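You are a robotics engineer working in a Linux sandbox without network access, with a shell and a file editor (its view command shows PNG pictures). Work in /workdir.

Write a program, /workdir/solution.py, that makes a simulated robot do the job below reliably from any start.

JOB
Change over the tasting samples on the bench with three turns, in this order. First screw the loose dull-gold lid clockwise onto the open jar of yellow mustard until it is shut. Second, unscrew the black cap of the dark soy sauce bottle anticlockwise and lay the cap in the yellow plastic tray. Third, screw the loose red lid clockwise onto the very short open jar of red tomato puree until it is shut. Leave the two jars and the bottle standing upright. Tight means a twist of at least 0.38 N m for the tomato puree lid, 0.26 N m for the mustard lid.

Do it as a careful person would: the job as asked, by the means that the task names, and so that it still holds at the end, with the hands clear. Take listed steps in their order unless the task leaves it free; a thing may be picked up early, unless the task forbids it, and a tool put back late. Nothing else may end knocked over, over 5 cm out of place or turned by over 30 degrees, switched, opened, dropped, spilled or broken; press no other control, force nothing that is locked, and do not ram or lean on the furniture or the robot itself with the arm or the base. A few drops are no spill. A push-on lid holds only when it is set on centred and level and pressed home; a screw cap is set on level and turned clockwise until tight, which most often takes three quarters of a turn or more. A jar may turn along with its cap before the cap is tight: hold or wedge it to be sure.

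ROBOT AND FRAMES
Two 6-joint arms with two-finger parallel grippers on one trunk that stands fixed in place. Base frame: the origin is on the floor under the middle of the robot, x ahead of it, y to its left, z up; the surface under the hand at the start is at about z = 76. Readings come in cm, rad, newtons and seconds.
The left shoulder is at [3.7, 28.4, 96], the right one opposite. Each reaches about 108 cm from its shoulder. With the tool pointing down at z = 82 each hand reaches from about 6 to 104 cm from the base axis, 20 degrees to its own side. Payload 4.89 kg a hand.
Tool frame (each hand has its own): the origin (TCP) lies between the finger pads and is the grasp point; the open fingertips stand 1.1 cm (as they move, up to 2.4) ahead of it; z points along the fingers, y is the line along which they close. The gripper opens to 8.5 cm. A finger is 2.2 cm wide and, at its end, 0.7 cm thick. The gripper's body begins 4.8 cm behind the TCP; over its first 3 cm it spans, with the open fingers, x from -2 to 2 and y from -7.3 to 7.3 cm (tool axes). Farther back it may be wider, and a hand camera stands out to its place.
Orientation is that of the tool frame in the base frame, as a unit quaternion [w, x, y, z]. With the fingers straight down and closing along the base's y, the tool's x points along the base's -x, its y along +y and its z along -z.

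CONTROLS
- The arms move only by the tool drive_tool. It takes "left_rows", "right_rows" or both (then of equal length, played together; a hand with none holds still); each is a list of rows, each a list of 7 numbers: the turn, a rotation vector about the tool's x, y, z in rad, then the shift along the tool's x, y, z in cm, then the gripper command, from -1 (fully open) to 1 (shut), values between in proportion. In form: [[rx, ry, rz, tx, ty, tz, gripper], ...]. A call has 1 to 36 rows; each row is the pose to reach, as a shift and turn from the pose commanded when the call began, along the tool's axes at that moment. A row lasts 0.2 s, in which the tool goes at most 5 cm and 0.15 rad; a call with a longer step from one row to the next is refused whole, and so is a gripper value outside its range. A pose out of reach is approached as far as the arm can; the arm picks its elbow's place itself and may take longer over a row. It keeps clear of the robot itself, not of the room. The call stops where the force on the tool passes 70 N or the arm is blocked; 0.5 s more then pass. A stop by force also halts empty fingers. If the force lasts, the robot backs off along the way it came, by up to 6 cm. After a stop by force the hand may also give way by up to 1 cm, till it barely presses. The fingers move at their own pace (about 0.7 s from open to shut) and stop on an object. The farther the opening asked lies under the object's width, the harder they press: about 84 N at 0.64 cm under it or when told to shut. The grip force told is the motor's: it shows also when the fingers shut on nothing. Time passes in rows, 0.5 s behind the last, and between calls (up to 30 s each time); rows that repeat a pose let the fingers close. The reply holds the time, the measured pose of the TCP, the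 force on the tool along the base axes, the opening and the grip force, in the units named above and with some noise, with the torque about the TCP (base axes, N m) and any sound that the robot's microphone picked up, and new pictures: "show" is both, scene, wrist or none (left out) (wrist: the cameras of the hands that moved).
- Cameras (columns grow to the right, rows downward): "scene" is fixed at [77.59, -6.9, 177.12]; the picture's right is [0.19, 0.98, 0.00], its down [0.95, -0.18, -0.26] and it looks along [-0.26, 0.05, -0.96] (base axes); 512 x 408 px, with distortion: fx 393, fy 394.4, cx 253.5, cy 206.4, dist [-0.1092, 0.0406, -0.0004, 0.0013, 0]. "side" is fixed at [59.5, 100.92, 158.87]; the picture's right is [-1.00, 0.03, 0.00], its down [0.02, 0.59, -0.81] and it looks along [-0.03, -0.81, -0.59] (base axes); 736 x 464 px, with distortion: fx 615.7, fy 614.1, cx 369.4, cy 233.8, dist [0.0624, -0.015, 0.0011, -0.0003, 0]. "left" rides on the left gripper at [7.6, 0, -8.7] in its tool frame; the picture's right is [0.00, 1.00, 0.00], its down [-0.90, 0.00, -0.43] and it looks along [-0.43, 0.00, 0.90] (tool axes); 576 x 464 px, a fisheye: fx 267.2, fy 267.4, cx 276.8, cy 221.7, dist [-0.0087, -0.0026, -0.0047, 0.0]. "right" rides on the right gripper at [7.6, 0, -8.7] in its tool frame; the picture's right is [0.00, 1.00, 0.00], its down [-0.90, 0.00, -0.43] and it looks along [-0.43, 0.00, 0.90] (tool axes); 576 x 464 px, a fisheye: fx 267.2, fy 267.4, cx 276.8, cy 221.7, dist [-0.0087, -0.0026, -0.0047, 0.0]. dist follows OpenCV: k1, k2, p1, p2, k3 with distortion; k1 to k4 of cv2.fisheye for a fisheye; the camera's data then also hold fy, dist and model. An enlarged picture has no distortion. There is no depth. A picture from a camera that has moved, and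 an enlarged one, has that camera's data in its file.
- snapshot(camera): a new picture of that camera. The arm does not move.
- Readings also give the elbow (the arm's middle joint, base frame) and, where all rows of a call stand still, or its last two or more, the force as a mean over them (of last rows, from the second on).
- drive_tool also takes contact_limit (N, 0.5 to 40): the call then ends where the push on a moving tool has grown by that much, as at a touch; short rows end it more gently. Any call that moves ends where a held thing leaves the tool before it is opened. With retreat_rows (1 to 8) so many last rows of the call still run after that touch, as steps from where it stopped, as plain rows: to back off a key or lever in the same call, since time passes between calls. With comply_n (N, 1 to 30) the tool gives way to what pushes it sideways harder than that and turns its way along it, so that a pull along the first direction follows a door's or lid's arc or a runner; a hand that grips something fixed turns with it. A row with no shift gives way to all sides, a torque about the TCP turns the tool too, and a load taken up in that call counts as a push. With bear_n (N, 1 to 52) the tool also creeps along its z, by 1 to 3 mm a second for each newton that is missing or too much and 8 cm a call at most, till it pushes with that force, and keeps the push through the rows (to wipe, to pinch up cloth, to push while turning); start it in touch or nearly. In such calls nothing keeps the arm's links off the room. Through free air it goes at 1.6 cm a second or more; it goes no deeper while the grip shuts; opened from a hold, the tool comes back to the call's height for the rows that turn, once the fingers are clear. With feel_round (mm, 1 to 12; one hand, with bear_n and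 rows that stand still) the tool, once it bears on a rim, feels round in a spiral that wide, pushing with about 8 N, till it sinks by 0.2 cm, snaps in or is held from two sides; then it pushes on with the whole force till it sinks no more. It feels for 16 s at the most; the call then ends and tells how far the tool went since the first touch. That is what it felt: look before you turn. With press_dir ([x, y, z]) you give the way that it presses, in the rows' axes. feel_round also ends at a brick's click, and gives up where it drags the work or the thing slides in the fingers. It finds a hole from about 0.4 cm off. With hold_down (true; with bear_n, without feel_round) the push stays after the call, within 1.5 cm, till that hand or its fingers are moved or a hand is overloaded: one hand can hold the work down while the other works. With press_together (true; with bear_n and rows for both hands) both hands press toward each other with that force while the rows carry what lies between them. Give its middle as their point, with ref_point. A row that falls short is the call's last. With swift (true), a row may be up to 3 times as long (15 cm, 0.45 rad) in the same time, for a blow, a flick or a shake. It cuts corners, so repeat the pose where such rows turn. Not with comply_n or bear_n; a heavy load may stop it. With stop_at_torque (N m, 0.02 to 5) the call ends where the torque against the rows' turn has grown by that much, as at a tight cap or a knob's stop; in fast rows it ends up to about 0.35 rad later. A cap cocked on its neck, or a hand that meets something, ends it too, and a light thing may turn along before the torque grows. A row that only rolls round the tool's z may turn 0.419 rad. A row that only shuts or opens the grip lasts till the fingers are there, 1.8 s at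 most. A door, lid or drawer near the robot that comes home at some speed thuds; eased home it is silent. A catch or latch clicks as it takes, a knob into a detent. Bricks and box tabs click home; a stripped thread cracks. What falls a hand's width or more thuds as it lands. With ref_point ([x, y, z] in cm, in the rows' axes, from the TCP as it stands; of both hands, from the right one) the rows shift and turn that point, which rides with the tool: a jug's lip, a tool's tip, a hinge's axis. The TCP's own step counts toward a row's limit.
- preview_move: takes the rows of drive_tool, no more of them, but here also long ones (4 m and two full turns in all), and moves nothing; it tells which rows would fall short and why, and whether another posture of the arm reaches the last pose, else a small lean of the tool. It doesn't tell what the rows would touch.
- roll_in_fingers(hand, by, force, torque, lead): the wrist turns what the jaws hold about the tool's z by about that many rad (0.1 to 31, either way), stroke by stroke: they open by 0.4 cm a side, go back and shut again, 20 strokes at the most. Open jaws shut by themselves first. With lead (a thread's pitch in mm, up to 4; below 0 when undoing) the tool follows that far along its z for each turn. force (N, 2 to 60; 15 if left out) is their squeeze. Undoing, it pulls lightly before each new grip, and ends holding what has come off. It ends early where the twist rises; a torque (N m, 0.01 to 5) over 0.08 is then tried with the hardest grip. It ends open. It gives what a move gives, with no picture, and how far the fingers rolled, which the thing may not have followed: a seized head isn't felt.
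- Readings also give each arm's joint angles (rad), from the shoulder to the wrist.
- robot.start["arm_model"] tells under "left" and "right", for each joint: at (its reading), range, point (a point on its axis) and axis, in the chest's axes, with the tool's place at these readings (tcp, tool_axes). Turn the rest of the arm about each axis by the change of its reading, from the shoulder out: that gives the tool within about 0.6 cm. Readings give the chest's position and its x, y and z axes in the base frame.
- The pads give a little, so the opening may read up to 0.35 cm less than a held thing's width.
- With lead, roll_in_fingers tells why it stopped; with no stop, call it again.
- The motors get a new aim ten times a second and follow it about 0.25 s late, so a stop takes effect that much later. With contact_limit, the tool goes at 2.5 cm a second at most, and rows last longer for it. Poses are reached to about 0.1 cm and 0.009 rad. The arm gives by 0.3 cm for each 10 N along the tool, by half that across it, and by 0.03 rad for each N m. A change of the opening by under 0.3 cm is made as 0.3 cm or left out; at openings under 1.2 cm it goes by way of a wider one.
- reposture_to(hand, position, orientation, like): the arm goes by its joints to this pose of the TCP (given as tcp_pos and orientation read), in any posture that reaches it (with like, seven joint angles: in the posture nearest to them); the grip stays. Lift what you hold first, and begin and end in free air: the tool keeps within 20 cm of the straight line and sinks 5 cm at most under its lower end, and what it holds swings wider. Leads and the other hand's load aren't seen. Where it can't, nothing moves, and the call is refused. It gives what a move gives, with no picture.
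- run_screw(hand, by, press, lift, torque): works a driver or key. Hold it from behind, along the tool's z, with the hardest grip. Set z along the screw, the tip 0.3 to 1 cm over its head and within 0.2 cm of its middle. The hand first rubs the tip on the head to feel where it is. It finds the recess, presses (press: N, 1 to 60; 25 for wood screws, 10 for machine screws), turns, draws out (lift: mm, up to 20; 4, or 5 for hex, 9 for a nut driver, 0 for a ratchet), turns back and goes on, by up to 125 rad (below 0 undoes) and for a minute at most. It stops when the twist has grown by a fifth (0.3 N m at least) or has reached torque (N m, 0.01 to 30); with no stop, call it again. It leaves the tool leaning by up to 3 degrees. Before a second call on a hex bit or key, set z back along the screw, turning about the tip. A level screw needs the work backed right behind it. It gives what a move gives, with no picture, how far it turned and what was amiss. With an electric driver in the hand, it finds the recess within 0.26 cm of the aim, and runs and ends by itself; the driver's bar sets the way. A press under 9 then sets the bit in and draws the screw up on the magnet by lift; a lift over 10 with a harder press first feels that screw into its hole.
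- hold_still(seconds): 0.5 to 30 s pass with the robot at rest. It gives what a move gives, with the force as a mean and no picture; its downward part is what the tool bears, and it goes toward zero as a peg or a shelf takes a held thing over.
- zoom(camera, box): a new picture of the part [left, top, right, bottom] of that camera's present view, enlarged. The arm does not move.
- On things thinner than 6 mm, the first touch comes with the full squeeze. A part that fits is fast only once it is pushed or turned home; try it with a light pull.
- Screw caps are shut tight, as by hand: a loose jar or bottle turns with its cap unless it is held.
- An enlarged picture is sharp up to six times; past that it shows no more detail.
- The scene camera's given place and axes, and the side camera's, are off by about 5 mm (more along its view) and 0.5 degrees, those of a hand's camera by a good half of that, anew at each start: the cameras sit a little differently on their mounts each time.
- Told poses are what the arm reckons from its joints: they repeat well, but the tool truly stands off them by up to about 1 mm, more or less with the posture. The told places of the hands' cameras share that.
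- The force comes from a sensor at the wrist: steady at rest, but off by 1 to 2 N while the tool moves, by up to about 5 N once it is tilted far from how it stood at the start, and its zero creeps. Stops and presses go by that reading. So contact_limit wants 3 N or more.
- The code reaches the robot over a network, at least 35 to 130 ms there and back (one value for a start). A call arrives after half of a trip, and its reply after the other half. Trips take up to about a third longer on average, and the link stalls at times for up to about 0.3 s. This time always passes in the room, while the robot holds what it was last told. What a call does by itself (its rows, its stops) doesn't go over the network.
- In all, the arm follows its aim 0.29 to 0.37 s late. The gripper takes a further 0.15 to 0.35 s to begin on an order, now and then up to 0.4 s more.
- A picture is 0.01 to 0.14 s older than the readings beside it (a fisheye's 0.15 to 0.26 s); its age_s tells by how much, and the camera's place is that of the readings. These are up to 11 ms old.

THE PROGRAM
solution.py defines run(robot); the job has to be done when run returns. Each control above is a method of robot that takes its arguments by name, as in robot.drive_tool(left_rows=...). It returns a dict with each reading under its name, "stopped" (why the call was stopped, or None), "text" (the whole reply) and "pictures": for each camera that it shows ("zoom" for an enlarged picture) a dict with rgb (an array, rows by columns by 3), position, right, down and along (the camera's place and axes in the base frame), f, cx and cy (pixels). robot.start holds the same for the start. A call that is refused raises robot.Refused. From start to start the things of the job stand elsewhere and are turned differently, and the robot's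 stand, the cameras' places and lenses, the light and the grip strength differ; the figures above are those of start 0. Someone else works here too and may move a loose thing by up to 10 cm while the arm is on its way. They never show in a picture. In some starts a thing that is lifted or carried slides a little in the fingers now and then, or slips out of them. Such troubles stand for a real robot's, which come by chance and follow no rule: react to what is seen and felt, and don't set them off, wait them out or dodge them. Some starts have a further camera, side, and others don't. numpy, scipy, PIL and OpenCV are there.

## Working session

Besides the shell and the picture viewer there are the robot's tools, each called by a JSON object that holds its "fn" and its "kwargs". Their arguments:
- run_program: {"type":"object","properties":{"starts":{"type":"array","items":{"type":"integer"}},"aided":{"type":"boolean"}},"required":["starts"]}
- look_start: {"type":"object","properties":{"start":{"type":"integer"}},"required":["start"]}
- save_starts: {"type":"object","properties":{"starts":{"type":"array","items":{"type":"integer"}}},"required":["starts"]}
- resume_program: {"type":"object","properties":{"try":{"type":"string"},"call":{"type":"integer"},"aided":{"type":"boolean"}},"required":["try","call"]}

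Start 0 reads:
time: 0.0
left_tcp_pos: [52.19, 20.52, 114.09]
left_orientation: [0.0, 0.0, 1.0, 0.0]
left_force: [0.0, 0.0, 0.0]
left_ft_torque: [0.0, 0.0, 0.0]
left_opening: 8.53
left_grip_force: 0.1
left_joint angles: [0.169, -0.002, 0.0, 1.578, 1.576, 1.571, 0.169]
left_elbow: [5.8, 41.3, 138.49]
right_tcp_pos: [52.38, -19.92, 110.96]
right_orientation: [0.0, 0.0, 1.0, 0.001]
right_force: [0.0, 0.0, 0.0]
right_ft_torque: [0.0, 0.0, 0.0]
right_opening: 8.53
right_grip_force: 0.1
right_joint angles: [0.18, 0.012, 0.0, 1.644, 1.656, 1.571, 0.182]
right_elbow: [6.39, -41.2, 138.51]
chest position: [-0.01, 0.0, 95.98]
chest axes: [[1.0, -0.0002, 0.0], [0.0002, 1.0, 0.0], [0.0, 0.0, 1.0]]
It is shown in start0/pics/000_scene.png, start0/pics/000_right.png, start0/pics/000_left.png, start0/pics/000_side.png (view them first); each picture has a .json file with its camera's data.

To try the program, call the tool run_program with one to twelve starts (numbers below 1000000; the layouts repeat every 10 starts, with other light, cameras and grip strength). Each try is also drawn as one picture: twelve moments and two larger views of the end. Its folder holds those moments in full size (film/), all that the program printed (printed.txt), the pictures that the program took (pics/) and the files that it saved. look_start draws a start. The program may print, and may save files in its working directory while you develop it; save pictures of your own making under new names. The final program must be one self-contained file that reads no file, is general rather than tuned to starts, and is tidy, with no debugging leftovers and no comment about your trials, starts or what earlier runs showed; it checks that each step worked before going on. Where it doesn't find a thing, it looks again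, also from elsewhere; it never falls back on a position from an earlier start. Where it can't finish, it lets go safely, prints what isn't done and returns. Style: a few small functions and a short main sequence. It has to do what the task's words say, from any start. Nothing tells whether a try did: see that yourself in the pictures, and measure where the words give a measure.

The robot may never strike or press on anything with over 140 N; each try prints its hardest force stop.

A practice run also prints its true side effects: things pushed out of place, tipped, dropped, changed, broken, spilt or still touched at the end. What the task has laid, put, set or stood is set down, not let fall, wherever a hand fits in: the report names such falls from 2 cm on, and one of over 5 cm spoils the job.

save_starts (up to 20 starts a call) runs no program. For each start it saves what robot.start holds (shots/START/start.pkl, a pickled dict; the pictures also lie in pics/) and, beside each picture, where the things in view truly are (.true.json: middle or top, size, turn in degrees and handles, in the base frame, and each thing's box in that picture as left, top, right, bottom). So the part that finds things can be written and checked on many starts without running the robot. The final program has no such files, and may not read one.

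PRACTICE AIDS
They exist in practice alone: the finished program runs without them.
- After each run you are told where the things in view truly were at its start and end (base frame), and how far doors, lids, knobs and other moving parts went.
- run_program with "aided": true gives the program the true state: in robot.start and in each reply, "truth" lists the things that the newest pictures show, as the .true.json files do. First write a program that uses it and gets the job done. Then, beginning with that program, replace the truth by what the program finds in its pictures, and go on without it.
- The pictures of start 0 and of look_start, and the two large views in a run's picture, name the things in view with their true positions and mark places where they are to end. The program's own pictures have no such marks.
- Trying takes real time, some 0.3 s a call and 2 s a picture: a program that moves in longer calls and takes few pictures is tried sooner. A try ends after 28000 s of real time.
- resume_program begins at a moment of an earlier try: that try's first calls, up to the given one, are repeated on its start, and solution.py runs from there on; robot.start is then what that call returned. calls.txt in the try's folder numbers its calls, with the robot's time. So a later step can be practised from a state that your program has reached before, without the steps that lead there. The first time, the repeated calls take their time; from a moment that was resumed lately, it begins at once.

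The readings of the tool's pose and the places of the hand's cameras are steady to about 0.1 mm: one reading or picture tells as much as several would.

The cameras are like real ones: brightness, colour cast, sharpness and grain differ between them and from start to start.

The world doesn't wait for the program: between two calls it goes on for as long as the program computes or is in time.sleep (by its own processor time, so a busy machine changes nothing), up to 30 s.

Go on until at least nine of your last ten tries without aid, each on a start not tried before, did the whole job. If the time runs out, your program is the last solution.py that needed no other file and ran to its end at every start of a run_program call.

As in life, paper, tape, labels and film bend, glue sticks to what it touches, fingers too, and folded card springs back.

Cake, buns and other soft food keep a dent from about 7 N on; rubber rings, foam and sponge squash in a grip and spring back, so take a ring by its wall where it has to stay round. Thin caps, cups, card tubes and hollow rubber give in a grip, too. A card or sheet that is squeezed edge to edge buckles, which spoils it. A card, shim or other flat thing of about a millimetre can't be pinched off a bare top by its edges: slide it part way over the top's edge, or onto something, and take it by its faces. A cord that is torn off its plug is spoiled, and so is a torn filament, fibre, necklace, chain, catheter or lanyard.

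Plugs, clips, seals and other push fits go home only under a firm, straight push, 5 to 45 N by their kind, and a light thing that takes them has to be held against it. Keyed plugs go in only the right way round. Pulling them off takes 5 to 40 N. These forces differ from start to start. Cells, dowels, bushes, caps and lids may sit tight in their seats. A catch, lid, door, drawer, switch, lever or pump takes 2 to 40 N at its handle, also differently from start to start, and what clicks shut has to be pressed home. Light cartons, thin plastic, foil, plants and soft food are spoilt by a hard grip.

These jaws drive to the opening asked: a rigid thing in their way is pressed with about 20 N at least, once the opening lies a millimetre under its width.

```bash
cd /workdir; ls -laR . | head -50; cat start0/pics/*.json; nproc; free -g; python3 -c "import cv2, numpy, scipy; print(cv2.__version__, numpy.__version__, scipy.__version__)"
```

```text
.:
total 16
drwxr-xr-x  4 agent agent 4096 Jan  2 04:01 .
drwxr-xr-x 22 root  root  4096 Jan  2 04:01 ..
drwxr-xr-x  2 agent agent 4096 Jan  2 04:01 pics
drwxr-xr-x  3 agent agent 4096 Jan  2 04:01 start0

./pics:
total 8
drwxr-xr-x 2 agent agent 4096 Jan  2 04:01 .
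drwxr-xr-x 4 agent agent 4096 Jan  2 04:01 ..

./start0:
total 12
drwxr-xr-x 3 agent agent 4096 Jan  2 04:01 .
drwxr-xr-x 4 agent agent 4096 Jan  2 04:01 ..
drwxr-xr-x 2 agent agent 4096 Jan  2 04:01 pics

./start0/pics:
total 1436
drwxr-xr-x 2 agent agent   4096 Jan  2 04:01 .
drwxr-xr-x 3 agent agent   4096 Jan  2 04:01 ..
-rw-r--r-- 1 agent agent    270 Jan  1  1970 000_left.json
-rw-r--r-- 1 agent agent 341469 Jan  1  1970 000_left.png
-rw-r--r-- 1 agent agent    269 Jan  1  1970 000_right.json
-rw-r--r-- 1 agent agent 308930 Jan  1  1970 000_right.png
-rw-r--r-- 1 agent agent    273 Jan  1  1970 000_scene.json
-rw-r--r-- 1 agent agent 316003 Jan  1  1970 000_scene.png
-rw-r--r-- 1 agent agent    272 Jan  1  1970 000_side.json
-rw-r--r-- 1 agent agent 468832 Jan  1  1970 000_side.png
{"position": [44.49, 20.35, 122.82], "right": [-0.0004, 1.0, -0.0003], "down": [0.9025, 0.0005, 0.4306], "along": [0.4306, -0.0001, -0.9025], "f": 267.2, "cx": 276.8, "cy": 221.7, "fy": 267.4, "dist": [-0.0087, -0.0026, -0.0047, 0.0], "model": "fisheye", "age_s": 0.249}{"position": [44.89, -19.95, 119.67], "right": [0.0001, 1.0, 0.0005], "down": [0.9021, -0.0003, 0.4314], "along": [0.4314, 0.0005, -0.9021], "f": 267.2, "cx": 276.8, "cy": 221.7, "fy": 267.4, "dist": [-0.0087, -0.0026, -0.0047, 0.0], "model": "fisheye", "age_s": 0.191}{"position": [77.59, -6.9, 177.12], "right": [0.1912, 0.9815, 0.0], "down": [0.9466, -0.1844, -0.2644], "along": [-0.2595, 0.0506, -0.9644], "f": 393.0, "cx": 253.5, "cy": 206.4, "fy": 394.4, "dist": [-0.1092, 0.0406, -0.0004, 0.0013, 0], "model": "radial", "age_s": 0.074}{"position": [59.5, 100.92, 158.87], "right": [-0.9994, 0.0342, 0.0], "down": [0.0202, 0.5907, -0.8066], "along": [-0.0276, -0.8061, -0.5911], "f": 615.7, "cx": 369.4, "cy": 233.8, "fy": 614.1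, "dist": [0.0624, -0.015, 0.0011, -0.0003, 0], "model": "radial", "age_s": 0.1}2
               total        used        free      shared  buff/cache   available
Mem:               3           0           3           0           0           3
Swap:              0           0           0
4.12.0 2.3.5 1.16.1
```

View /workdir/start0/pics/000_scene.png

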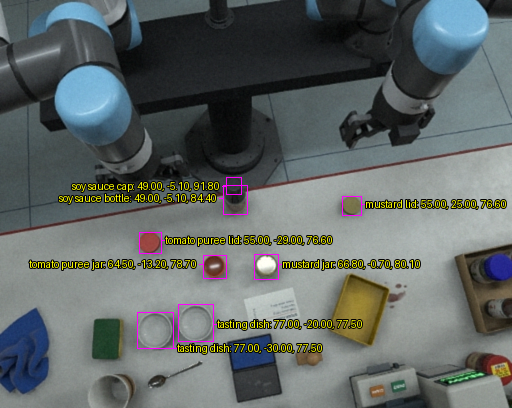

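View /workdir/start0/pics/000_side.png

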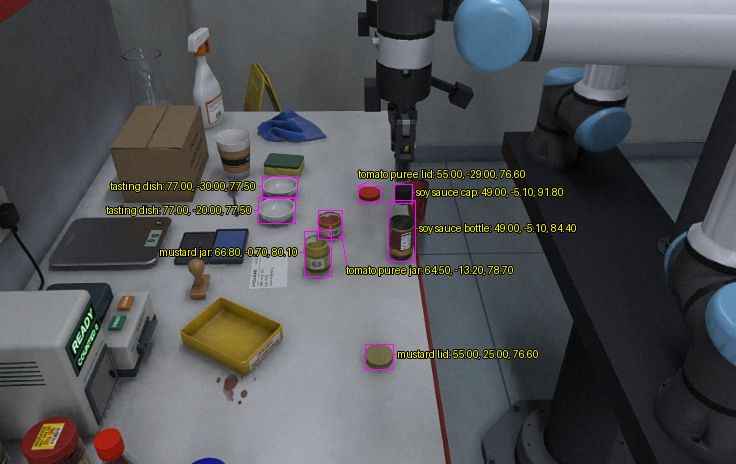

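View /workdir/start0/pics/000_left.png

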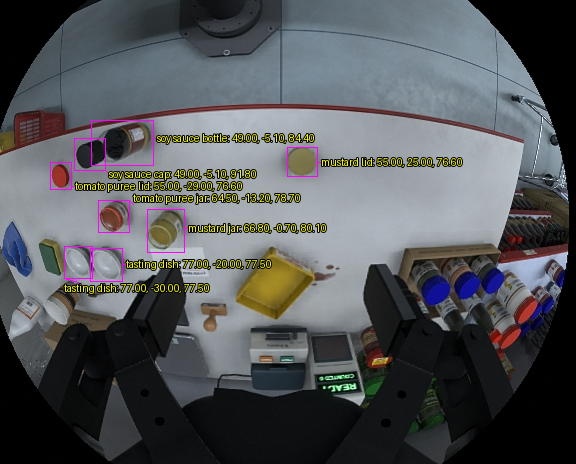

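View /workdir/start0/pics/000_right.png

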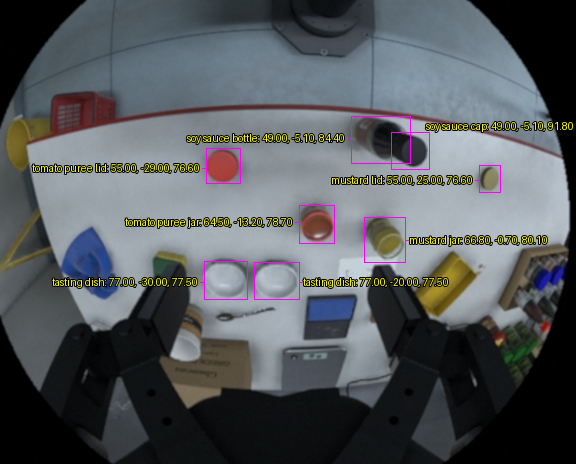

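{"fn": "save_starts", "kwargs": {"starts": [0,1,2,3,4,5,6,7,8,9,10,11,12,13,14,15,16,17,18,19]}}

```text
shots/0: start.pkl, pics/000_scene.true.json, pics/000_right.true.json, pics/000_left.true.json, pics/000_side.true.json
shots/1: start.pkl, pics/000_scene.true.json, pics/000_right.true.json, pics/000_left.true.json, pics/000_side.true.json
shots/2: start.pkl, pics/000_scene.true.json, pics/000_right.true.json, pics/000_left.true.json, pics/000_side.true.json
shots/3: start.pkl, pics/000_scene.true.json, pics/000_right.true.json, pics/000_left.true.json, pics/000_side.true.json
shots/4: start.pkl, pics/000_scene.true.json, pics/000_right.true.json, pics/000_left.true.json, pics/000_side.true.json
shots/5: start.pkl, pics/000_scene.true.json, pics/000_right.true.json, pics/000_left.true.json, pics/000_side.true.json
shots/6: start.pkl, pics/000_scene.true.json, pics/000_right.true.json, pics/000_left.true.json, pics/000_side.true.json
shots/7: start.pkl, pics/000_scene.true.json, pics/000_right.true.json, pics/000_left.true.json, pics/000_side.true.json
shots/8: start.pkl, pics/000_scene.true.json, pics/000_right.true.json, pics/000_left.true.json, pics/000_side.true.json
shots/9: start.pkl, pics/000_scene.true.json, pics/000_right.true.json, pics/000_left.true.json, pics/000_side.true.json
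shots/10: start.pkl, pics/000_scene.true.json, pics/000_right.true.json, pics/000_left.true.json, pics/000_side.true.json
shots/11: start.pkl, pics/000_scene.true.json, pics/000_right.true.json, pics/000_left.true.json, pics/000_side.true.json
shots/12: start.pkl, pics/000_scene.true.json, pics/000_right.true.json, pics/000_left.true.json, pics/000_side.true.json
shots/13: start.pkl, pics/000_scene.true.json, pics/000_right.true.json, pics/000_left.true.json, pics/000_side.true.json
shots/14: start.pkl, pics/000_scene.true.json, pics/000_right.true.json, pics/000_left.true.json, pics/000_side.true.json
shots/15: start.pkl, pics/000_scene.true.json, pics/000_right.true.json, pics/000_left.true.json, pics/000_side.true.json
shots/16: start.pkl, pics/000_scene.true.json, pics/000_right.true.json, pics/000_left.true.json, pics/000_side.true.json
shots/17: start.pkl, pics/000_scene.true.json, pics/000_right.true.json, pics/000_left.true.json, pics/000_side.true.json
shots/18: start.pkl, pics/000_scene.true.json, pics/000_right.true.json, pics/000_left.true.json, pics/000_side.true.json
shots/19: start.pkl, pics/000_scene.true.json, pics/000_right.true.json, pics/000_left.true.json, pics/000_side.true.json
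```

```bash
cd /workdir; ls shots/0 shots/0/pics; cat shots/0/pics/000_scene.true.json; echo; python3 -c "
import pickle
d=pickle.load(open('shots/0/start.pkl','rb'))
for k,v in d.items():
    if k=='pictures':
        for c,p in v.items(): print(c,{a:(b if a!='rgb' else b.shape) for a,b in p.items()})
    else: print(k,v)
"
```

```text
shots/0:
pics
start.pkl

shots/0/pics:
000_left.json
000_left.png
000_left.true.json
000_right.json
000_right.png
000_right.true.json
000_scene.json
000_scene.png
000_scene.true.json
000_side.json
000_side.png
000_side.true.json
{"time_s": 0.0, "things": [{"name": "mustard jar", "centre": [66.8, -0.7, 80.1], "size": [5.4, 5.4, 8.3], "yaw": -38.0, "tilt": 0, "foot_top_z": [76.0, 84.3], "box": [254, 254, 278, 279]}, {"name": "soy sauce bottle", "centre": [49.0, -5.1, 84.4], "size": [5.4, 5.4, 16.8], "yaw": 89.0, "tilt": 0, "foot_top_z": [76.0, 92.8], "box": [223, 185, 247, 214]}, {"name": "tester tray", "top": [81.4, 20.0, 76.4], "size": [10.4, 14.4], "yaw": -123.0}, {"name": "tomato puree jar", "centre": [64.5, -13.2, 78.7], "size": [5.4, 5.4, 5.4], "yaw": -15.0, "tilt": 0, "foot_top_z": [76.0, 81.4], "box": [203, 255, 226, 278]}, {"name": "soy sauce cap", "centre": [49.0, -5.1, 91.8], "size": [3.4, 3.4, 2.6], "yaw": 89.0, "tilt": 0, "foot_top_z": [90.5, 93.1], "box": [226, 177, 241, 194]}, {"name": "tomato puree lid", "centre": [55.0, -29.0, 76.6], "size": [5.4, 5.4, 1.2], "yaw": -90.0, "tilt": 0, "foot_top_z": [76.0, 77.2], "box": [139, 232, 161, 253]}, {"name": "mustard lid", "centre": [55.0, 25.0, 76.6], "size": [5.0, 5.0, 1.3], "yaw": -90.0, "tilt": 0, "foot_top_z": [76.0, 77.3], "box": [342, 196, 361, 215]}, {"name": "tasting dish", "centre": [77.0, -20.0, 77.5], "size": [8.5, 8.3, 3.0], "yaw": -90.0, "tilt": 0, "foot_top_z": [76.0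, 79.0], "box": [178, 304, 213, 341]}, {"name": "tasting dish", "centre": [77.0, -30.0, 77.5], "size": [8.5, 8.3, 3.0], "yaw": -90.0, "tilt": 0, "foot_top_z": [76.0, 79.0], "box": [137, 312, 173, 348]}]}
stopped None
text time: 0.0
left_tcp_pos: [52.19, 20.52, 114.09]
left_orientation: [0.0, 0.0, 1.0, 0.0]
left_force: [0.0, 0.0, 0.0]
left_ft_torque: [0.0, 0.0, 0.0]
left_opening: 8.53
left_grip_force: 0.1
left_joint angles: [0.169, -0.002, 0.0, 1.578, 1.576, 1.571, 0.169]
left_elbow: [5.8, 41.3, 138.49]
right_tcp_pos: [52.38, -19.92, 110.96]
right_orientation: [0.0, 0.0, 1.0, 0.001]
right_force: [0.0, 0.0, 0.0]
right_ft_torque: [0.0, 0.0, 0.0]
right_opening: 8.53
right_grip_force: 0.1
right_joint angles: [0.18, 0.012, 0.0, 1.644, 1.656, 1.571, 0.182]
right_elbow: [6.39, -41.2, 138.51]
chest position: [-0.01, 0.0, 95.98]
chest axes: [[1.0, -0.0002, 0.0], [0.0002, 1.0, 0.0], [0.0, 0.0, 1.0]]
time 0.0
left_tcp_pos [52.19, 20.52, 114.09]
left_orientation [0.0, 0.0, 1.0, 0.0]
left_force [0.0, 0.0, 0.0]
left_ft_torque [0.0, 0.0, 0.0]
left_opening 8.53
left_grip_force 0.1
left_joint angles [0.169, -0.002, 0.0, 1.578, 1.576, 1.571, 0.169]
left_elbow [5.8, 41.3, 138.49]
right_tcp_pos [52.38, -19.92, 110.96]
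right_orientation [0.0, 0.0, 1.0, 0.001]
right_force [0.0, 0.0, 0.0]
right_ft_torque [0.0, 0.0, 0.0]
right_opening 8.53
right_grip_force 0.1
right_joint angles [0.18, 0.012, 0.0, 1.644, 1.656, 1.571, 0.182]
right_elbow [6.39, -41.2, 138.51]
chest position [-0.01, 0.0, 95.98]
chest axes [[1.0, -0.0002, 0.0], [0.0002, 1.0, 0.0], [0.0, 0.0, 1.0]]
scene {'position': array([ 77.59,  -6.9 , 177.12]), 'right': array([0.1912, 0.9815, 0.    ]), 'down': array([ 0.9466, -0.1844, -0.2644]), 'along': array([-0.2595,  0.0506, -0.9644]), 'f': 393.0, 'cx': 253.5, 'cy': 206.4, 'fy': 394.4, 'dist': array([-0.1092,  0.0406, -0.0004,  0.0013,  0.    ]), 'model': 'radial', 'age_s': 0.074, 'rgb': (408, 512, 3)}
right {'position': array([ 44.89, -19.95, 119.67]), 'right': array([1.e-04, 1.e+00, 5.e-04]), 'down': array([ 9.021e-01, -3.000e-04,  4.314e-01]), 'along': array([ 4.314e-01,  5.000e-04, -9.021e-01]), 'f': 267.2, 'cx': 276.8, 'cy': 221.7, 'fy': 267.4, 'dist': array([-0.0087, -0.0026, -0.0047,  0.    ]), 'model': 'fisheye', 'age_s': 0.191, 'rgb': (464, 576, 3)}
left {'position': array([ 44.49,  20.35, 122.82]), 'right': array([-4.e-04,  1.e+00, -3.e-04]), 'down': array([9.025e-01, 5.000e-04, 4.306e-01]), 'along': array([ 4.306e-01, -1.000e-04, -9.025e-01]), 'f': 267.2, 'cx': 276.8, 'cy': 221.7, 'fy': 267.4, 'dist': array([-0.0087, -0.0026, -0.0047,  0.    ]), 'model': 'fisheye', 'age_s': 0.249, 'rgb': (464, 576, 3)}
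side {'position': array([ 59.5 , 100.92, 158.87]), 'right': array([-0.9994,  0.0342,  0.    ]), 'down': array([ 0.0202,  0.5907, -0.8066]), 'along': array([-0.0276, -0.8061, -0.5911]), 'f': 615.7, 'cx': 369.4, 'cy': 233.8, 'fy': 614.1, 'dist': array([ 0.0624, -0.015 ,  0.0011, -0.0003,  0.    ]), 'model': 'radial', 'age_s': 0.1, 'rgb': (464, 736, 3)}
arm_model {'left': {'at': [0.16912, -0.00157, 0.0, 1.57725, 1.57533, 1.5708, 0.16912], 'range': [[-2.96706, 2.96706], [-1.65806, 1.95477], [0.0, 0.0], [0.03491, 2.86234], [-1.15192, 4.76475], [-2.96706, 2.96706], [-3.05433, 3.05433]], 'point': [[6.0, 42.0, 0.0], [3.68, 28.4, 0.0], [3.68, 28.4, 0.0], [5.82, 41.32, 42.5], [44.46, 34.73, 42.31], [42.32, 22.21, 42.31], [52.17, 20.52, 32.3]], 'axis': [[0.0, 0.0, -1.0], [0.1683, 0.9857, 0.0], [0.0, 0.0, 0.0], [0.1683, 0.9857, 0.0], [-0.1683, -0.9857, 0.0], [0.9857, -0.1683, -0.0004], [0.0005, 0.0, 1.0]], 'slides': [False, False, False, False, False, False, False], 'tcp': [52.17, 20.52, 18.1], 'tool_axes': [[-1.0, 0.0, 0.0005], [0.0, 1.0, 0.0], [-0.0005, 0.0, -1.0]]}, 'right': {'at': [0.18012, 0.01222, 0.0, 1.64375, 1.65667, 1.56992, 0.18064], 'range': [[-2.96706, 2.96706], [-1.65806, 1.95477], [0.0, 0.0], [0.03491, 2.86234], [-1.15192, 4.76475], [-2.96706, 2.96706], [-3.05433, 3.05433]], 'point': [[6.0, -42.0, 0.0], [3.53, -28.42, 0.0], [3.53, -28.42, 0.0], [6.39, -41.22, 42.5], [44.82, -34.22, 39.16], [42.54, -21.73, 39.16], [52.38, -19.93, 29.17]], 'axis': [[0.0, 0.0, 1.0], [-0.1791, 0.9838, 0.0], [0.0, 0.0, 0.0], [-0.1791, 0.9838, 0.0], [0.1791, -0.9838, 0.0], [-0.9838, -0.1791, -0.0008], [0.0006, 0.0009, -1.0]], 'slides': [False, False, False, False, False, False, False], 'tcp': [52.39, -19.91, 14.96], 'tool_axes': [[-1.0, 0.0006, -0.0006], [0.0006, 1.0, 0.0009], [0.0006, 0.0009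, -1.0]]}}
```

```bash
cd /workdir; python3 -c "
import pickle,json,glob
import numpy as np
for s in range(20):
    d=pickle.load(open(f'shots/{s}/start.pkl','rb'))
    print('==',s,list(d['pictures']), d['left_tcp_pos'], d['right_tcp_pos'], d['chest position'], d['chest axes'][0], d['pictures']['scene']['position'], d['pictures']['scene']['rgb'].shape)
    th={}
    for f in glob.glob(f'shots/{s}/pics/*.true.json'):
        for t in json.load(open(f))['things']:
            th[t['name']+(str(t['centre']) if 'dish' in t['name'] else '')]=t
    for n in sorted(th):
        t=th[n]
        print('   ',t['name'],t.get('centre',t.get('top')),t['size'],t['yaw'],t.get('foot_top_z'))
"
```

```text
== 0 ['scene', 'right', 'left', 'side'] [52.19, 20.52, 114.09] [52.38, -19.92, 110.96] [-0.01, 0.0, 95.98] [1.0, -0.0002, 0.0] [ 77.59  -6.9  177.12] (408, 512, 3)
    mustard jar [66.8, -0.7, 80.1] [5.4, 5.4, 8.3] -38.0 [76.0, 84.3]
    mustard lid [55.0, 25.0, 76.6] [5.0, 5.0, 1.3] -90.0 [76.0, 77.3]
    soy sauce bottle [49.0, -5.1, 84.4] [5.4, 5.4, 16.8] 89.0 [76.0, 92.8]
    soy sauce cap [49.0, -5.1, 91.8] [3.4, 3.4, 2.6] 89.0 [90.5, 93.1]
    tasting dish [77.0, -20.0, 77.5] [8.5, 8.3, 3.0] -90.0 [76.0, 79.0]
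    tasting dish [77.0, -30.0, 77.5] [8.5, 8.3, 3.0] -90.0 [76.0, 79.0]
    tester tray [81.4, 20.0, 76.4] [10.4, 14.4] -123.0 None
    tomato puree jar [64.5, -13.2, 78.7] [5.4, 5.4, 5.4] -15.0 [76.0, 81.4]
    tomato puree lid [55.0, -29.0, 76.6] [5.4, 5.4, 1.2] -90.0 [76.0, 77.2]
== 1 ['scene', 'right', 'left', 'side'] [55.89, 27.19, 108.18] [57.07, -21.14, 113.08] [-0.01, -0.01, 96.01] [1.0, -0.0002, 0.0] [ 46.46   7.21 179.55] (408, 512, 3)
    mint dip jar [78.7, 54.2, 81.4] [6.4, 6.4, 10.0] -58.0 [76.4, 86.4]
    mint dip lid [78.7, 54.2, 85.8] [6.2, 6.2, 1.8] -58.0 [84.9, 86.7]
    mustard jar [49.5, 10.1, 80.1] [5.4, 5.4, 8.3] -136.0 [76.0, 84.3]
    mustard lid [55.0, 25.0, 76.6] [5.0, 5.0, 1.3] -90.0 [76.0, 77.3]
    red chilli sauce cap [88.5, 54.5, 95.2] [2.9, 2.9, 1.9] -84.0 [94.2, 96.1]
    soy sauce bottle [61.5, 14.0, 84.4] [5.4, 5.4, 16.8] -64.0 [76.0, 92.8]
    soy sauce cap [61.5, 14.0, 91.8] [3.4, 3.4, 2.6] -64.0 [90.5, 93.1]
    tasting dish [77.0, -20.0, 77.5] [8.5, 8.3, 3.0] -90.0 [76.0, 79.0]
    tasting dish [77.0, -30.0, 77.5] [8.5, 8.3, 3.0] -90.0 [76.0, 79.0]
    tester tray [75.9, 23.7, 76.4] [10.4, 14.4] 140.0 None
    tomato puree jar [57.4, -15.0, 78.7] [5.4, 5.4, 5.4] 15.0 [76.0, 81.4]
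    tomato puree lid [55.0, -29.0, 76.6] [5.4, 5.4, 1.2] -90.0 [76.0, 77.2]
    tray for opened packs [75.9, 23.7, 77.7] [11.0, 15.0, 3.5] 140.0 [76.0, 79.5]
== 2 ['scene', 'right', 'left', 'side'] [50.5, 24.33, 113.77] [60.22, -23.14, 110.81] [0.02, 0.02, 95.99] [1.0, -0.0002, 0.0] [ 81.55  -0.84 183.04] (408, 512, 3)
    mustard jar [70.1, 22.3, 80.1] [5.4, 5.4, 8.3] -28.0 [76.0, 84.3]
    mustard lid [60.0, 25.0, 76.6] [5.0, 5.0, 1.3] -90.0 [76.0, 77.3]
    soy sauce bottle [69.9, -6.0, 84.4] [5.4, 5.4, 16.8] 142.0 [76.0, 92.8]
    soy sauce cap [69.9, -6.0, 91.8] [3.4, 3.4, 2.6] 142.0 [90.5, 93.1]Traceback (most recent call last):
  File "<string>", line 13, in <module>
    print('   ',t['name'],t.get('centre',t.get('top')),t['size'],t['yaw'],t.get('foot_top_z'))
                                                       ~^^^^^^^^
KeyError: 'size'
```

```bash
cd /workdir; mkdir -p dev; python3 -c "
import cv2,numpy as np
ims=[cv2.imread(f'shots/{s}/pics/000_scene.png') for s in range(12)]
ims=[cv2.resize(i,(512,408)) for i in ims]
for s,i in enumerate(ims): cv2.putText(i,str(s),(5,25),0,0.9,(0,255,255),2)
cv2.imwrite('dev/m0.png',np.vstack([np.hstack(ims[0:3]),np.hstack(ims[3:6])]))
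cv2.imwrite('dev/m1.png',np.vstack([np.hstack(ims[6:9]),np.hstack(ims[9:12])]))
"
```

```text
(no output)
```

```bash
cd /workdir; python3 -c "
import pickle,json,glob
import numpy as np
for s in range(20):
    d=pickle.load(open(f'shots/{s}/start.pkl','rb'))
    print('==',s,list(d['pictures']), d['left_tcp_pos'], d['right_tcp_pos'], d['chest position'], d['pictures']['scene']['position'])
    th={}
    for f in glob.glob(f'shots/{s}/pics/*.true.json'):
        for t in json.load(open(f))['things']:
            th[t['name']+(str(t.get('centre')) if 'dish' in t['name'] else '')]=t
    for n in sorted(th):
        t=th[n]
        if 'dish' in n or 'sauce cap' in n: continue
        print('   ',t['name'],t.get('centre',t.get('top')),t.get('size'),t.get('yaw'))
"
```

```text
== 0 ['scene', 'right', 'left', 'side'] [52.19, 20.52, 114.09] [52.38, -19.92, 110.96] [-0.01, 0.0, 95.98] [ 77.59  -6.9  177.12]
    mustard jar [66.8, -0.7, 80.1] [5.4, 5.4, 8.3] -38.0
    mustard lid [55.0, 25.0, 76.6] [5.0, 5.0, 1.3] -90.0
    soy sauce bottle [49.0, -5.1, 84.4] [5.4, 5.4, 16.8] 89.0
    tester tray [81.4, 20.0, 76.4] [10.4, 14.4] -123.0
    tomato puree jar [64.5, -13.2, 78.7] [5.4, 5.4, 5.4] -15.0
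    tomato puree lid [55.0, -29.0, 76.6] [5.4, 5.4, 1.2] -90.0
== 1 ['scene', 'right', 'left', 'side'] [55.89, 27.19, 108.18] [57.07, -21.14, 113.08] [-0.01, -0.01, 96.01] [ 46.46   7.21 179.55]
    mint dip jar [78.7, 54.2, 81.4] [6.4, 6.4, 10.0] -58.0
    mint dip lid [78.7, 54.2, 85.8] [6.2, 6.2, 1.8] -58.0
    mustard jar [49.5, 10.1, 80.1] [5.4, 5.4, 8.3] -136.0
    mustard lid [55.0, 25.0, 76.6] [5.0, 5.0, 1.3] -90.0
    soy sauce bottle [61.5, 14.0, 84.4] [5.4, 5.4, 16.8] -64.0
    tester tray [75.9, 23.7, 76.4] [10.4, 14.4] 140.0
    tomato puree jar [57.4, -15.0, 78.7] [5.4, 5.4, 5.4] 15.0
    tomato puree lid [55.0, -29.0, 76.6] [5.4, 5.4, 1.2] -90.0
    tray for opened packs [75.9, 23.7, 77.7] [11.0, 15.0, 3.5] 140.0
== 2 ['scene', 'right', 'left', 'side'] [50.5, 24.33, 113.77] [60.22, -23.14, 110.81] [0.02, 0.02, 95.99] [ 81.55  -0.84 183.04]
    mustard jar [70.1, 22.3, 80.1] [5.4, 5.4, 8.3] -28.0
    mustard lid [60.0, 25.0, 76.6] [5.0, 5.0, 1.3] -90.0
    soy sauce bottle [69.9, -6.0, 84.4] [5.4, 5.4, 16.8] 142.0
    sponge [82.0, -42.0, 77.6] None None
    tester tray [85.2, 28.4, 76.4] [10.4, 14.4] -137.0
    tomato puree jar [59.7, -21.0, 78.7] [5.4, 5.4, 5.4] -154.0
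    tomato puree lid [60.0, -29.0, 76.6] [5.4, 5.4, 1.2] -90.0
== 3 ['scene', 'right', 'left', 'side'] [51.86, 32.53, 110.35] [52.92, -18.31, 112.23] [0.01, 0.0, 96.02] [ 53.01  14.11 184.66]
    mustard jar [64.8, 38.7, 80.1] [5.4, 5.4, 8.3] 114.0
    mustard lid [60.0, 25.0, 76.6] [5.0, 5.0, 1.3] -90.0
    soy sauce bottle [55.0, 1.4, 84.4] [5.4, 5.4, 16.8] 125.0
    tester tray [89.0, 22.8, 76.4] [10.4, 14.4] -177.0
    tomato puree jar [55.6, -19.9, 78.7] [5.4, 5.4, 5.4] -29.0
    tomato puree lid [60.0, -29.0, 76.6] [5.4, 5.4, 1.2] -90.0
== 4 ['scene', 'right', 'left', 'side'] [66.2, 36.71, 110.46] [51.45, -22.21, 114.0] [0.01, -0.01, 96.01] [ 57.03  -5.53 184.06]
    burger dip jar [83.5, 58.5, 81.4] [6.4, 6.4, 10.0] -91.0
    burger dip lid [83.5, 58.5, 85.8] [6.2, 6.2, 1.8] -91.0
    mint dip jar [83.7, 49.2, 81.4] [6.4, 6.4, 10.0] -58.0
    mint dip lid [83.5, 67.8, 85.8] [6.2, 6.2, 1.8] -119.0
    mustard jar [61.3, 32.0, 80.1] [5.4, 5.4, 8.3] -25.0
    mustard lid [60.0, 20.0, 76.6] [5.0, 5.0, 1.3] -90.0
    red chilli sauce bottle [93.5, 49.5, 86.1] [4.7, 4.7, 19.4] -84.0
    soy sauce bottle [69.2, 0.4, 84.4] [5.4, 5.4, 16.8] 38.0
    tester tray [82.7, 13.7, 76.4] [10.4, 14.4] 157.0
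    tomato puree jar [55.0, -19.5, 78.7] [5.4, 5.4, 5.4] 85.0
    tomato puree lid [60.0, -34.0, 76.6] [5.4, 5.4, 1.2] -90.0
    tray for opened packs [82.7, 13.7, 77.7] [11.0, 15.0, 3.5] 157.0
== 5 ['scene', 'right', 'left', 'side'] [62.34, 37.6, 110.98] [54.16, -14.21, 108.02] [-0.0, -0.0, 96.0] [ 22.67  12.69 212.49]
    burger dip lid [78.5, 63.5, 85.8] [6.2, 6.2, 1.8] -91.0
    mint dip jar [78.7, 54.2, 81.4] [6.4, 6.4, 10.0] -58.0
    mint dip lid [78.7, 54.2, 85.8] [6.2, 6.2, 1.8] -58.0
    mustard jar [71.7, 11.5, 80.1] [5.4, 5.4, 8.3] -41.0
    mustard lid [55.0, 25.0, 76.6] [5.0, 5.0, 1.3] -90.0
    red chilli sauce bottle [88.5, 54.5, 86.1] [4.7, 4.7, 19.4] -84.0
    soy sauce bottle [62.3, 4.1, 84.4] [5.4, 5.4, 16.8] 65.0
    stock card [77.0, -1.0, 76.0] [12.7, 7.6, 0.0] -87.0
    tester tray [72.8, 32.8, 76.4] [10.4, 14.4] -80.0
    tomato puree jar [54.2, -14.7, 78.7] [5.4, 5.4, 5.4] -29.0
    tomato puree lid [55.0, -29.0, 76.6] [5.4, 5.4, 1.2] -90.0
    tray for opened packs [72.8, 32.8, 77.7] [11.0, 15.0, 3.5] -80.0
== 6 ['scene', 'right', 'left', 'side'] [58.95, 16.03, 110.86] [50.33, -24.62, 110.27] [-0.01, 0.0, 95.99] [ 58.97  16.59 177.18]
    mustard jar [52.9, -2.8, 80.1] [5.4, 5.4, 8.3] 132.0
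    mustard lid [55.0, 25.0, 76.6] [5.0, 5.0, 1.3] -90.0
    soy sauce bottle [64.8, 2.9, 84.4] [5.4, 5.4, 16.8] 71.0
    stock card [77.0, -1.0, 76.0] [12.7, 7.6, 0.0] -87.0
    tester tray [72.4, 27.1, 76.4] [10.4, 14.4] 75.0
    tomato puree jar [64.4, -35.4, 78.7] [5.4, 5.4, 5.4] 91.0
    tomato puree lid [55.0, -29.0, 76.6] [5.4, 5.4, 1.2] -90.0
    tray for opened packs [72.4, 27.1, 77.7] [11.0, 15.0, 3.5] 75.0
== 7 ['scene', 'right', 'left', 'side'] [63.93, 30.9, 108.52] [67.5, -27.96, 107.31] [-0.0, 0.02, 96.02] [ 34.09   0.49 177.01]
    burger dip lid [88.5, 58.5, 85.8] [6.2, 6.2, 1.8] -91.0
    mint dip jar [88.7, 49.2, 81.4] [6.4, 6.4, 10.0] -58.0
    mint dip lid [88.7, 49.2, 85.8] [6.2, 6.2, 1.8] -58.0
    mustard jar [88.1, 12.0, 80.1] [5.4, 5.4, 8.3] 12.0
    mustard lid [65.0, 20.0, 76.6] [5.0, 5.0, 1.3] -90.0
    soy sauce bottle [57.9, 4.4, 84.4] [5.4, 5.4, 16.8] -69.0
    sponge [87.0, -47.0, 77.6] None None
    stock card [87.0, -6.0, 76.0] [12.7, 7.6, 0.0] -87.0
    tester tray [89.3, 28.8, 76.4] [10.4, 14.4] 54.0
    tomato puree jar [59.1, -17.5, 78.7] [5.4, 5.4, 5.4] -130.0
    tomato puree lid [65.0, -34.0, 76.6] [5.4, 5.4, 1.2] -90.0
    tray for opened packs [89.3, 28.8, 77.7] [11.0, 15.0, 3.5] 54.0
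== 8 ['scene', 'right', 'left', 'side'] [66.39, 29.19, 107.25] [47.66, -29.4, 110.54] [-0.01, -0.0, 96.01] [ 70.19 -14.2  188.04]
    burger dip lid [88.5, 58.5, 85.8] [6.2, 6.2, 1.8] -91.0
    mint dip jar [88.7, 49.2, 81.4] [6.4, 6.4, 10.0] -58.0
    mint dip lid [88.7, 49.2, 85.8] [6.2, 6.2, 1.8] -58.0
    mustard jar [83.0, 27.9, 80.1] [5.4, 5.4, 8.3] -89.0
    mustard lid [65.0, 20.0, 76.6] [5.0, 5.0, 1.3] -90.0
    red chilli sauce bottle [98.5, 49.5, 86.1] [4.7, 4.7, 19.4] -84.0
    soy sauce bottle [60.8, -12.8, 84.4] [5.4, 5.4, 16.8] 61.0
    tester tray [94.4, 28.0, 76.4] [10.4, 14.4] -171.0
    tomato puree jar [59.2, -43.7, 78.7] [5.4, 5.4, 5.4] 168.0
    tomato puree lid [65.0, -34.0, 76.6] [5.4, 5.4, 1.2] -90.0
    tray for opened packs [94.4, 28.0, 77.7] [11.0, 15.0, 3.5] -171.0
== 9 ['scene', 'right', 'left', 'side'] [57.63, 23.41, 107.04] [61.84, -25.31, 113.96] [0.01, 0.0, 96.0] [ 75.68 -30.31 221.65]
    mint dip lid [83.7, 49.2, 85.8] [6.2, 6.2, 1.8] -58.0
    mustard jar [76.6, 4.2, 80.1] [5.4, 5.4, 8.3] -133.0
    mustard lid [60.0, 20.0, 76.6] [5.0, 5.0, 1.3] -90.0
    soy sauce bottle [71.9, 14.7, 84.4] [5.4, 5.4, 16.8] -171.0
    tester tray [83.5, 32.9, 76.4] [10.4, 14.4] 45.0
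    tomato puree jar [60.9, -45.3, 78.7] [5.4, 5.4, 5.4] -110.0
    tomato puree lid [60.0, -34.0, 76.6] [5.4, 5.4, 1.2] -90.0
    tray for opened packs [83.5, 32.9, 77.7] [11.0, 15.0, 3.5] 45.0
== 10 ['scene', 'right', 'left', 'side'] [60.65, 18.94, 106.14] [57.17, -31.38, 106.86] [-0.01, 0.0, 95.98] [ 24.22 -10.85 169.71]
    mustard jar [66.8, -0.7, 80.1] [5.4, 5.4, 8.3] -38.0
    mustard lid [55.0, 25.0, 76.6] [5.0, 5.0, 1.3] -90.0
    paper cup [89.0, -40.0, 81.6] [9.0, 8.8, 11.2] -90.0
    power switch [95.9, 25.0, 79.9] None None
    rubber stamp [90.0, 5.5, 79.9] [6.2, 3.2, 7.8] -90.0
    soy sauce bottle [49.0, -5.1, 84.4] [5.4, 5.4, 16.8] 89.0
    sponge [77.0, -42.0, 77.6] None None
    stock card [77.0, -1.0, 76.0] [12.7, 7.6, 0.0] -87.0
    teaspoon [88.0, -27.0, 76.7] [14.0, 2.9, 1.4] -78.0
    tester tray [81.4, 20.0, 76.4] [10.4, 14.4] -123.0
    tomato puree jar [64.5, -13.2, 78.7] [5.4, 5.4, 5.4] -15.0
    tomato puree lid [55.0, -29.0, 76.6] [5.4, 5.4, 1.2] -90.0
    tray for opened packs [81.4, 20.0, 77.7] [11.0, 15.0, 3.5] -123.0
== 11 ['scene', 'right', 'left', 'side'] [67.72, 39.09, 108.07] [60.66, -15.23, 110.79] [-0.01, 0.01, 96.01] [ 34.97  -5.6  179.15]
    burger dip jar [78.5, 63.5, 81.4] [6.4, 6.4, 10.0] -91.0
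    burger dip lid [78.5, 63.5, 85.8] [6.2, 6.2, 1.8] -91.0
    mint dip jar [78.7, 54.2, 81.4] [6.4, 6.4, 10.0] -58.0
    mint dip lid [78.7, 54.2, 85.8] [6.2, 6.2, 1.8] -58.0
    mustard jar [49.5, 10.1, 80.1] [5.4, 5.4, 8.3] -136.0
    mustard lid [55.0, 25.0, 76.6] [5.0, 5.0, 1.3] -90.0
    red chilli sauce bottle [88.5, 54.5, 86.1] [4.7, 4.7, 19.4] -84.0
    soy sauce bottle [61.5, 14.0, 84.4] [5.4, 5.4, 16.8] -64.0
    tester tray [75.9, 23.7, 76.4] [10.4, 14.4] 140.0
    tomato puree jar [57.4, -15.0, 78.7] [5.4, 5.4, 5.4] 15.0
    tomato puree lid [55.0, -29.0, 76.6] [5.4, 5.4, 1.2] -90.0
    tray for opened packs [75.9, 23.7, 77.7] [11.0, 15.0, 3.5] 140.0
== 12 ['scene', 'right', 'left', 'side'] [59.47, 30.57, 110.86] [59.88, -29.01, 110.8] [0.02, 0.0, 96.0] [ 57.99   4.3  183.39]
    mint dip lid [83.7, 54.2, 85.8] [6.2, 6.2, 1.8] -58.0
    mustard jar [70.1, 22.3, 80.1] [5.4, 5.4, 8.3] -28.0
    mustard lid [60.0, 25.0, 76.6] [5.0, 5.0, 1.3] -90.0
    soy sauce bottle [69.9, -6.0, 84.4] [5.4, 5.4, 16.8] 142.0
    sponge [82.0, -42.0, 77.6] None None
    tester tray [85.2, 28.4, 76.4] [10.4, 14.4] -137.0
    tomato puree jar [59.7, -21.0, 78.7] [5.4, 5.4, 5.4] -154.0
    tomato puree lid [60.0, -29.0, 76.6] [5.4, 5.4, 1.2] -90.0
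    tray for opened packs [85.2, 28.4, 77.7] [11.0, 15.0, 3.5] -137.0
== 13 ['scene', 'right', 'left', 'side'] [51.94, 32.28, 109.63] [54.2, -14.29, 112.79] [0.0, -0.01, 96.01] [ 85.3    4.98 182.88]
    mustard jar [64.8, 38.7, 80.1] [5.4, 5.4, 8.3] 114.0
    mustard lid [60.0, 25.0, 76.6] [5.0, 5.0, 1.3] -90.0
    soy sauce bottle [55.0, 1.4, 84.4] [5.4, 5.4, 16.8] 125.0
    tester tray [89.0, 22.8, 76.4] [10.4, 14.4] -177.0
    tomato puree jar [55.6, -19.9, 78.7] [5.4, 5.4, 5.4] -29.0
    tomato puree lid [60.0, -29.0, 76.6] [5.4, 5.4, 1.2] -90.0
== 14 ['scene', 'right', 'left', 'side'] [56.54, 24.41, 110.64] [53.96, -14.8, 115.15] [-0.01, -0.01, 96.0] [ 71.75  -0.38 183.61]
    mint dip lid [83.7, 49.2, 85.8] [6.2, 6.2, 1.8] -58.0
    mustard jar [61.3, 32.0, 80.1] [5.4, 5.4, 8.3] -25.0
    mustard lid [60.0, 20.0, 76.6] [5.0, 5.0, 1.3] -90.0
    soy sauce bottle [69.2, 0.4, 84.4] [5.4, 5.4, 16.8] 38.0
    tester tray [82.7, 13.7, 76.4] [10.4, 14.4] 157.0
    tomato puree jar [55.0, -19.5, 78.7] [5.4, 5.4, 5.4] 85.0
    tomato puree lid [60.0, -34.0, 76.6] [5.4, 5.4, 1.2] -90.0
    tray for opened packs [82.7, 13.7, 77.7] [11.0, 15.0, 3.5] 157.0
== 15 ['scene', 'right', 'left', 'side'] [52.27, 20.15, 109.67] [51.26, -22.5, 115.13] [-0.01, 0.01, 96.01] [ 69.36   0.64 182.63]
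    mustard jar [71.7, 11.5, 80.1] [5.4, 5.4, 8.3] -41.0
    mustard lid [55.0, 25.0, 76.6] [5.0, 5.0, 1.3] -90.0
    soy sauce bottle [62.3, 4.1, 84.4] [5.4, 5.4, 16.8] 65.0
    tester tray [72.8, 32.8, 76.4] [10.4, 14.4] -80.0
    tomato puree jar [54.2, -14.7, 78.7] [5.4, 5.4, 5.4] -29.0
    tomato puree lid [55.0, -29.0, 76.6] [5.4, 5.4, 1.2] -90.0
    tray for opened packs [72.8, 32.8, 77.7] [11.0, 15.0, 3.5] -80.0
== 16 ['scene', 'right', 'left', 'side'] [51.48, 22.16, 115.12] [65.04, -37.53, 106.12] [-0.01, 0.0, 96.01] [ 75.1    1.62 179.93]
    microfibre cloth [77.8, -64.9, 77.3] None None
    mustard jar [52.9, -2.8, 80.1] [5.4, 5.4, 8.3] 132.0
    mustard lid [55.0, 25.0, 76.6] [5.0, 5.0, 1.3] -90.0
    paper cup [89.0, -40.0, 81.6] [9.0, 8.8, 11.2] -90.0
    relish carton front flap [102.2, -38.5, 90.9] None None
    relish carton left flap [106.2, -31.0, 90.4] None None
    soy sauce bottle [64.8, 2.9, 84.4] [5.4, 5.4, 16.8] 71.0
    sponge [77.0, -42.0, 77.6] None None
    teaspoon [88.0, -27.0, 76.7] [14.0, 2.9, 1.4] -78.0
    tester tray [72.4, 27.1, 76.4] [10.4, 14.4] 75.0
    tomato puree jar [64.4, -35.4, 78.7] [5.4, 5.4, 5.4] 91.0
    tomato puree lid [55.0, -29.0, 76.6] [5.4, 5.4, 1.2] -90.0
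    tray for opened packs [72.4, 27.1, 77.7] [11.0, 15.0, 3.5] 75.0
== 17 ['scene', 'right', 'left', 'side'] [51.62, 21.78, 107.11] [50.8, -23.6, 114.63] [-0.01, 0.01, 96.0] [ 67.17  11.65 184.2 ]
    mustard jar [88.1, 12.0, 80.1] [5.4, 5.4, 8.3] 12.0
    mustard lid [65.0, 20.0, 76.6] [5.0, 5.0, 1.3] -90.0
    soy sauce bottle [57.9, 4.4, 84.4] [5.4, 5.4, 16.8] -69.0
    tester tray [89.3, 28.8, 76.4] [10.4, 14.4] 54.0
    tomato puree jar [59.1, -17.5, 78.7] [5.4, 5.4, 5.4] -130.0
    tomato puree lid [65.0, -34.0, 76.6] [5.4, 5.4, 1.2] -90.0
== 18 ['scene', 'right', 'left', 'side'] [51.82, 21.44, 116.1] [68.77, -31.98, 106.17] [0.02, -0.01, 96.0] [ 75.77  19.77 187.44]
    mustard jar [83.0, 27.9, 80.1] [5.4, 5.4, 8.3] -89.0
    mustard lid [65.0, 20.0, 76.6] [5.0, 5.0, 1.3] -90.0
    paper cup [99.0, -45.0, 81.6] [9.0, 8.8, 11.2] -90.0
    soy sauce bottle [60.8, -12.8, 84.4] [5.4, 5.4, 16.8] 61.0
    sponge [87.0, -47.0, 77.6] None None
    stock card [87.0, -6.0, 76.0] [12.7, 7.6, 0.0] -87.0
    teaspoon [98.0, -32.0, 76.7] [14.0, 2.9, 1.4] -78.0
    tester tray [94.4, 28.0, 76.4] [10.4, 14.4] -171.0
    tomato puree jar [59.2, -43.7, 78.7] [5.4, 5.4, 5.4] 168.0
    tomato puree lid [65.0, -34.0, 76.6] [5.4, 5.4, 1.2] -90.0
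== 19 ['scene', 'right', 'left', 'side'] [53.52, 16.58, 111.23] [48.22, -28.54, 113.7] [-0.01, 0.0, 96.0] [ 90.56 -30.35 181.9 ]
    mustard jar [76.6, 4.2, 80.1] [5.4, 5.4, 8.3] -133.0
    mustard lid [60.0, 20.0, 76.6] [5.0, 5.0, 1.3] -90.0
    soy sauce bottle [71.9, 14.7, 84.4] [5.4, 5.4, 16.8] -171.0
    tester tray [83.5, 32.9, 76.4] [10.4, 14.4] 45.0
    tomato puree jar [60.9, -45.3, 78.7] [5.4, 5.4, 5.4] -110.0
    tomato puree lid [60.0, -34.0, 76.6] [5.4, 5.4, 1.2] -90.0
```

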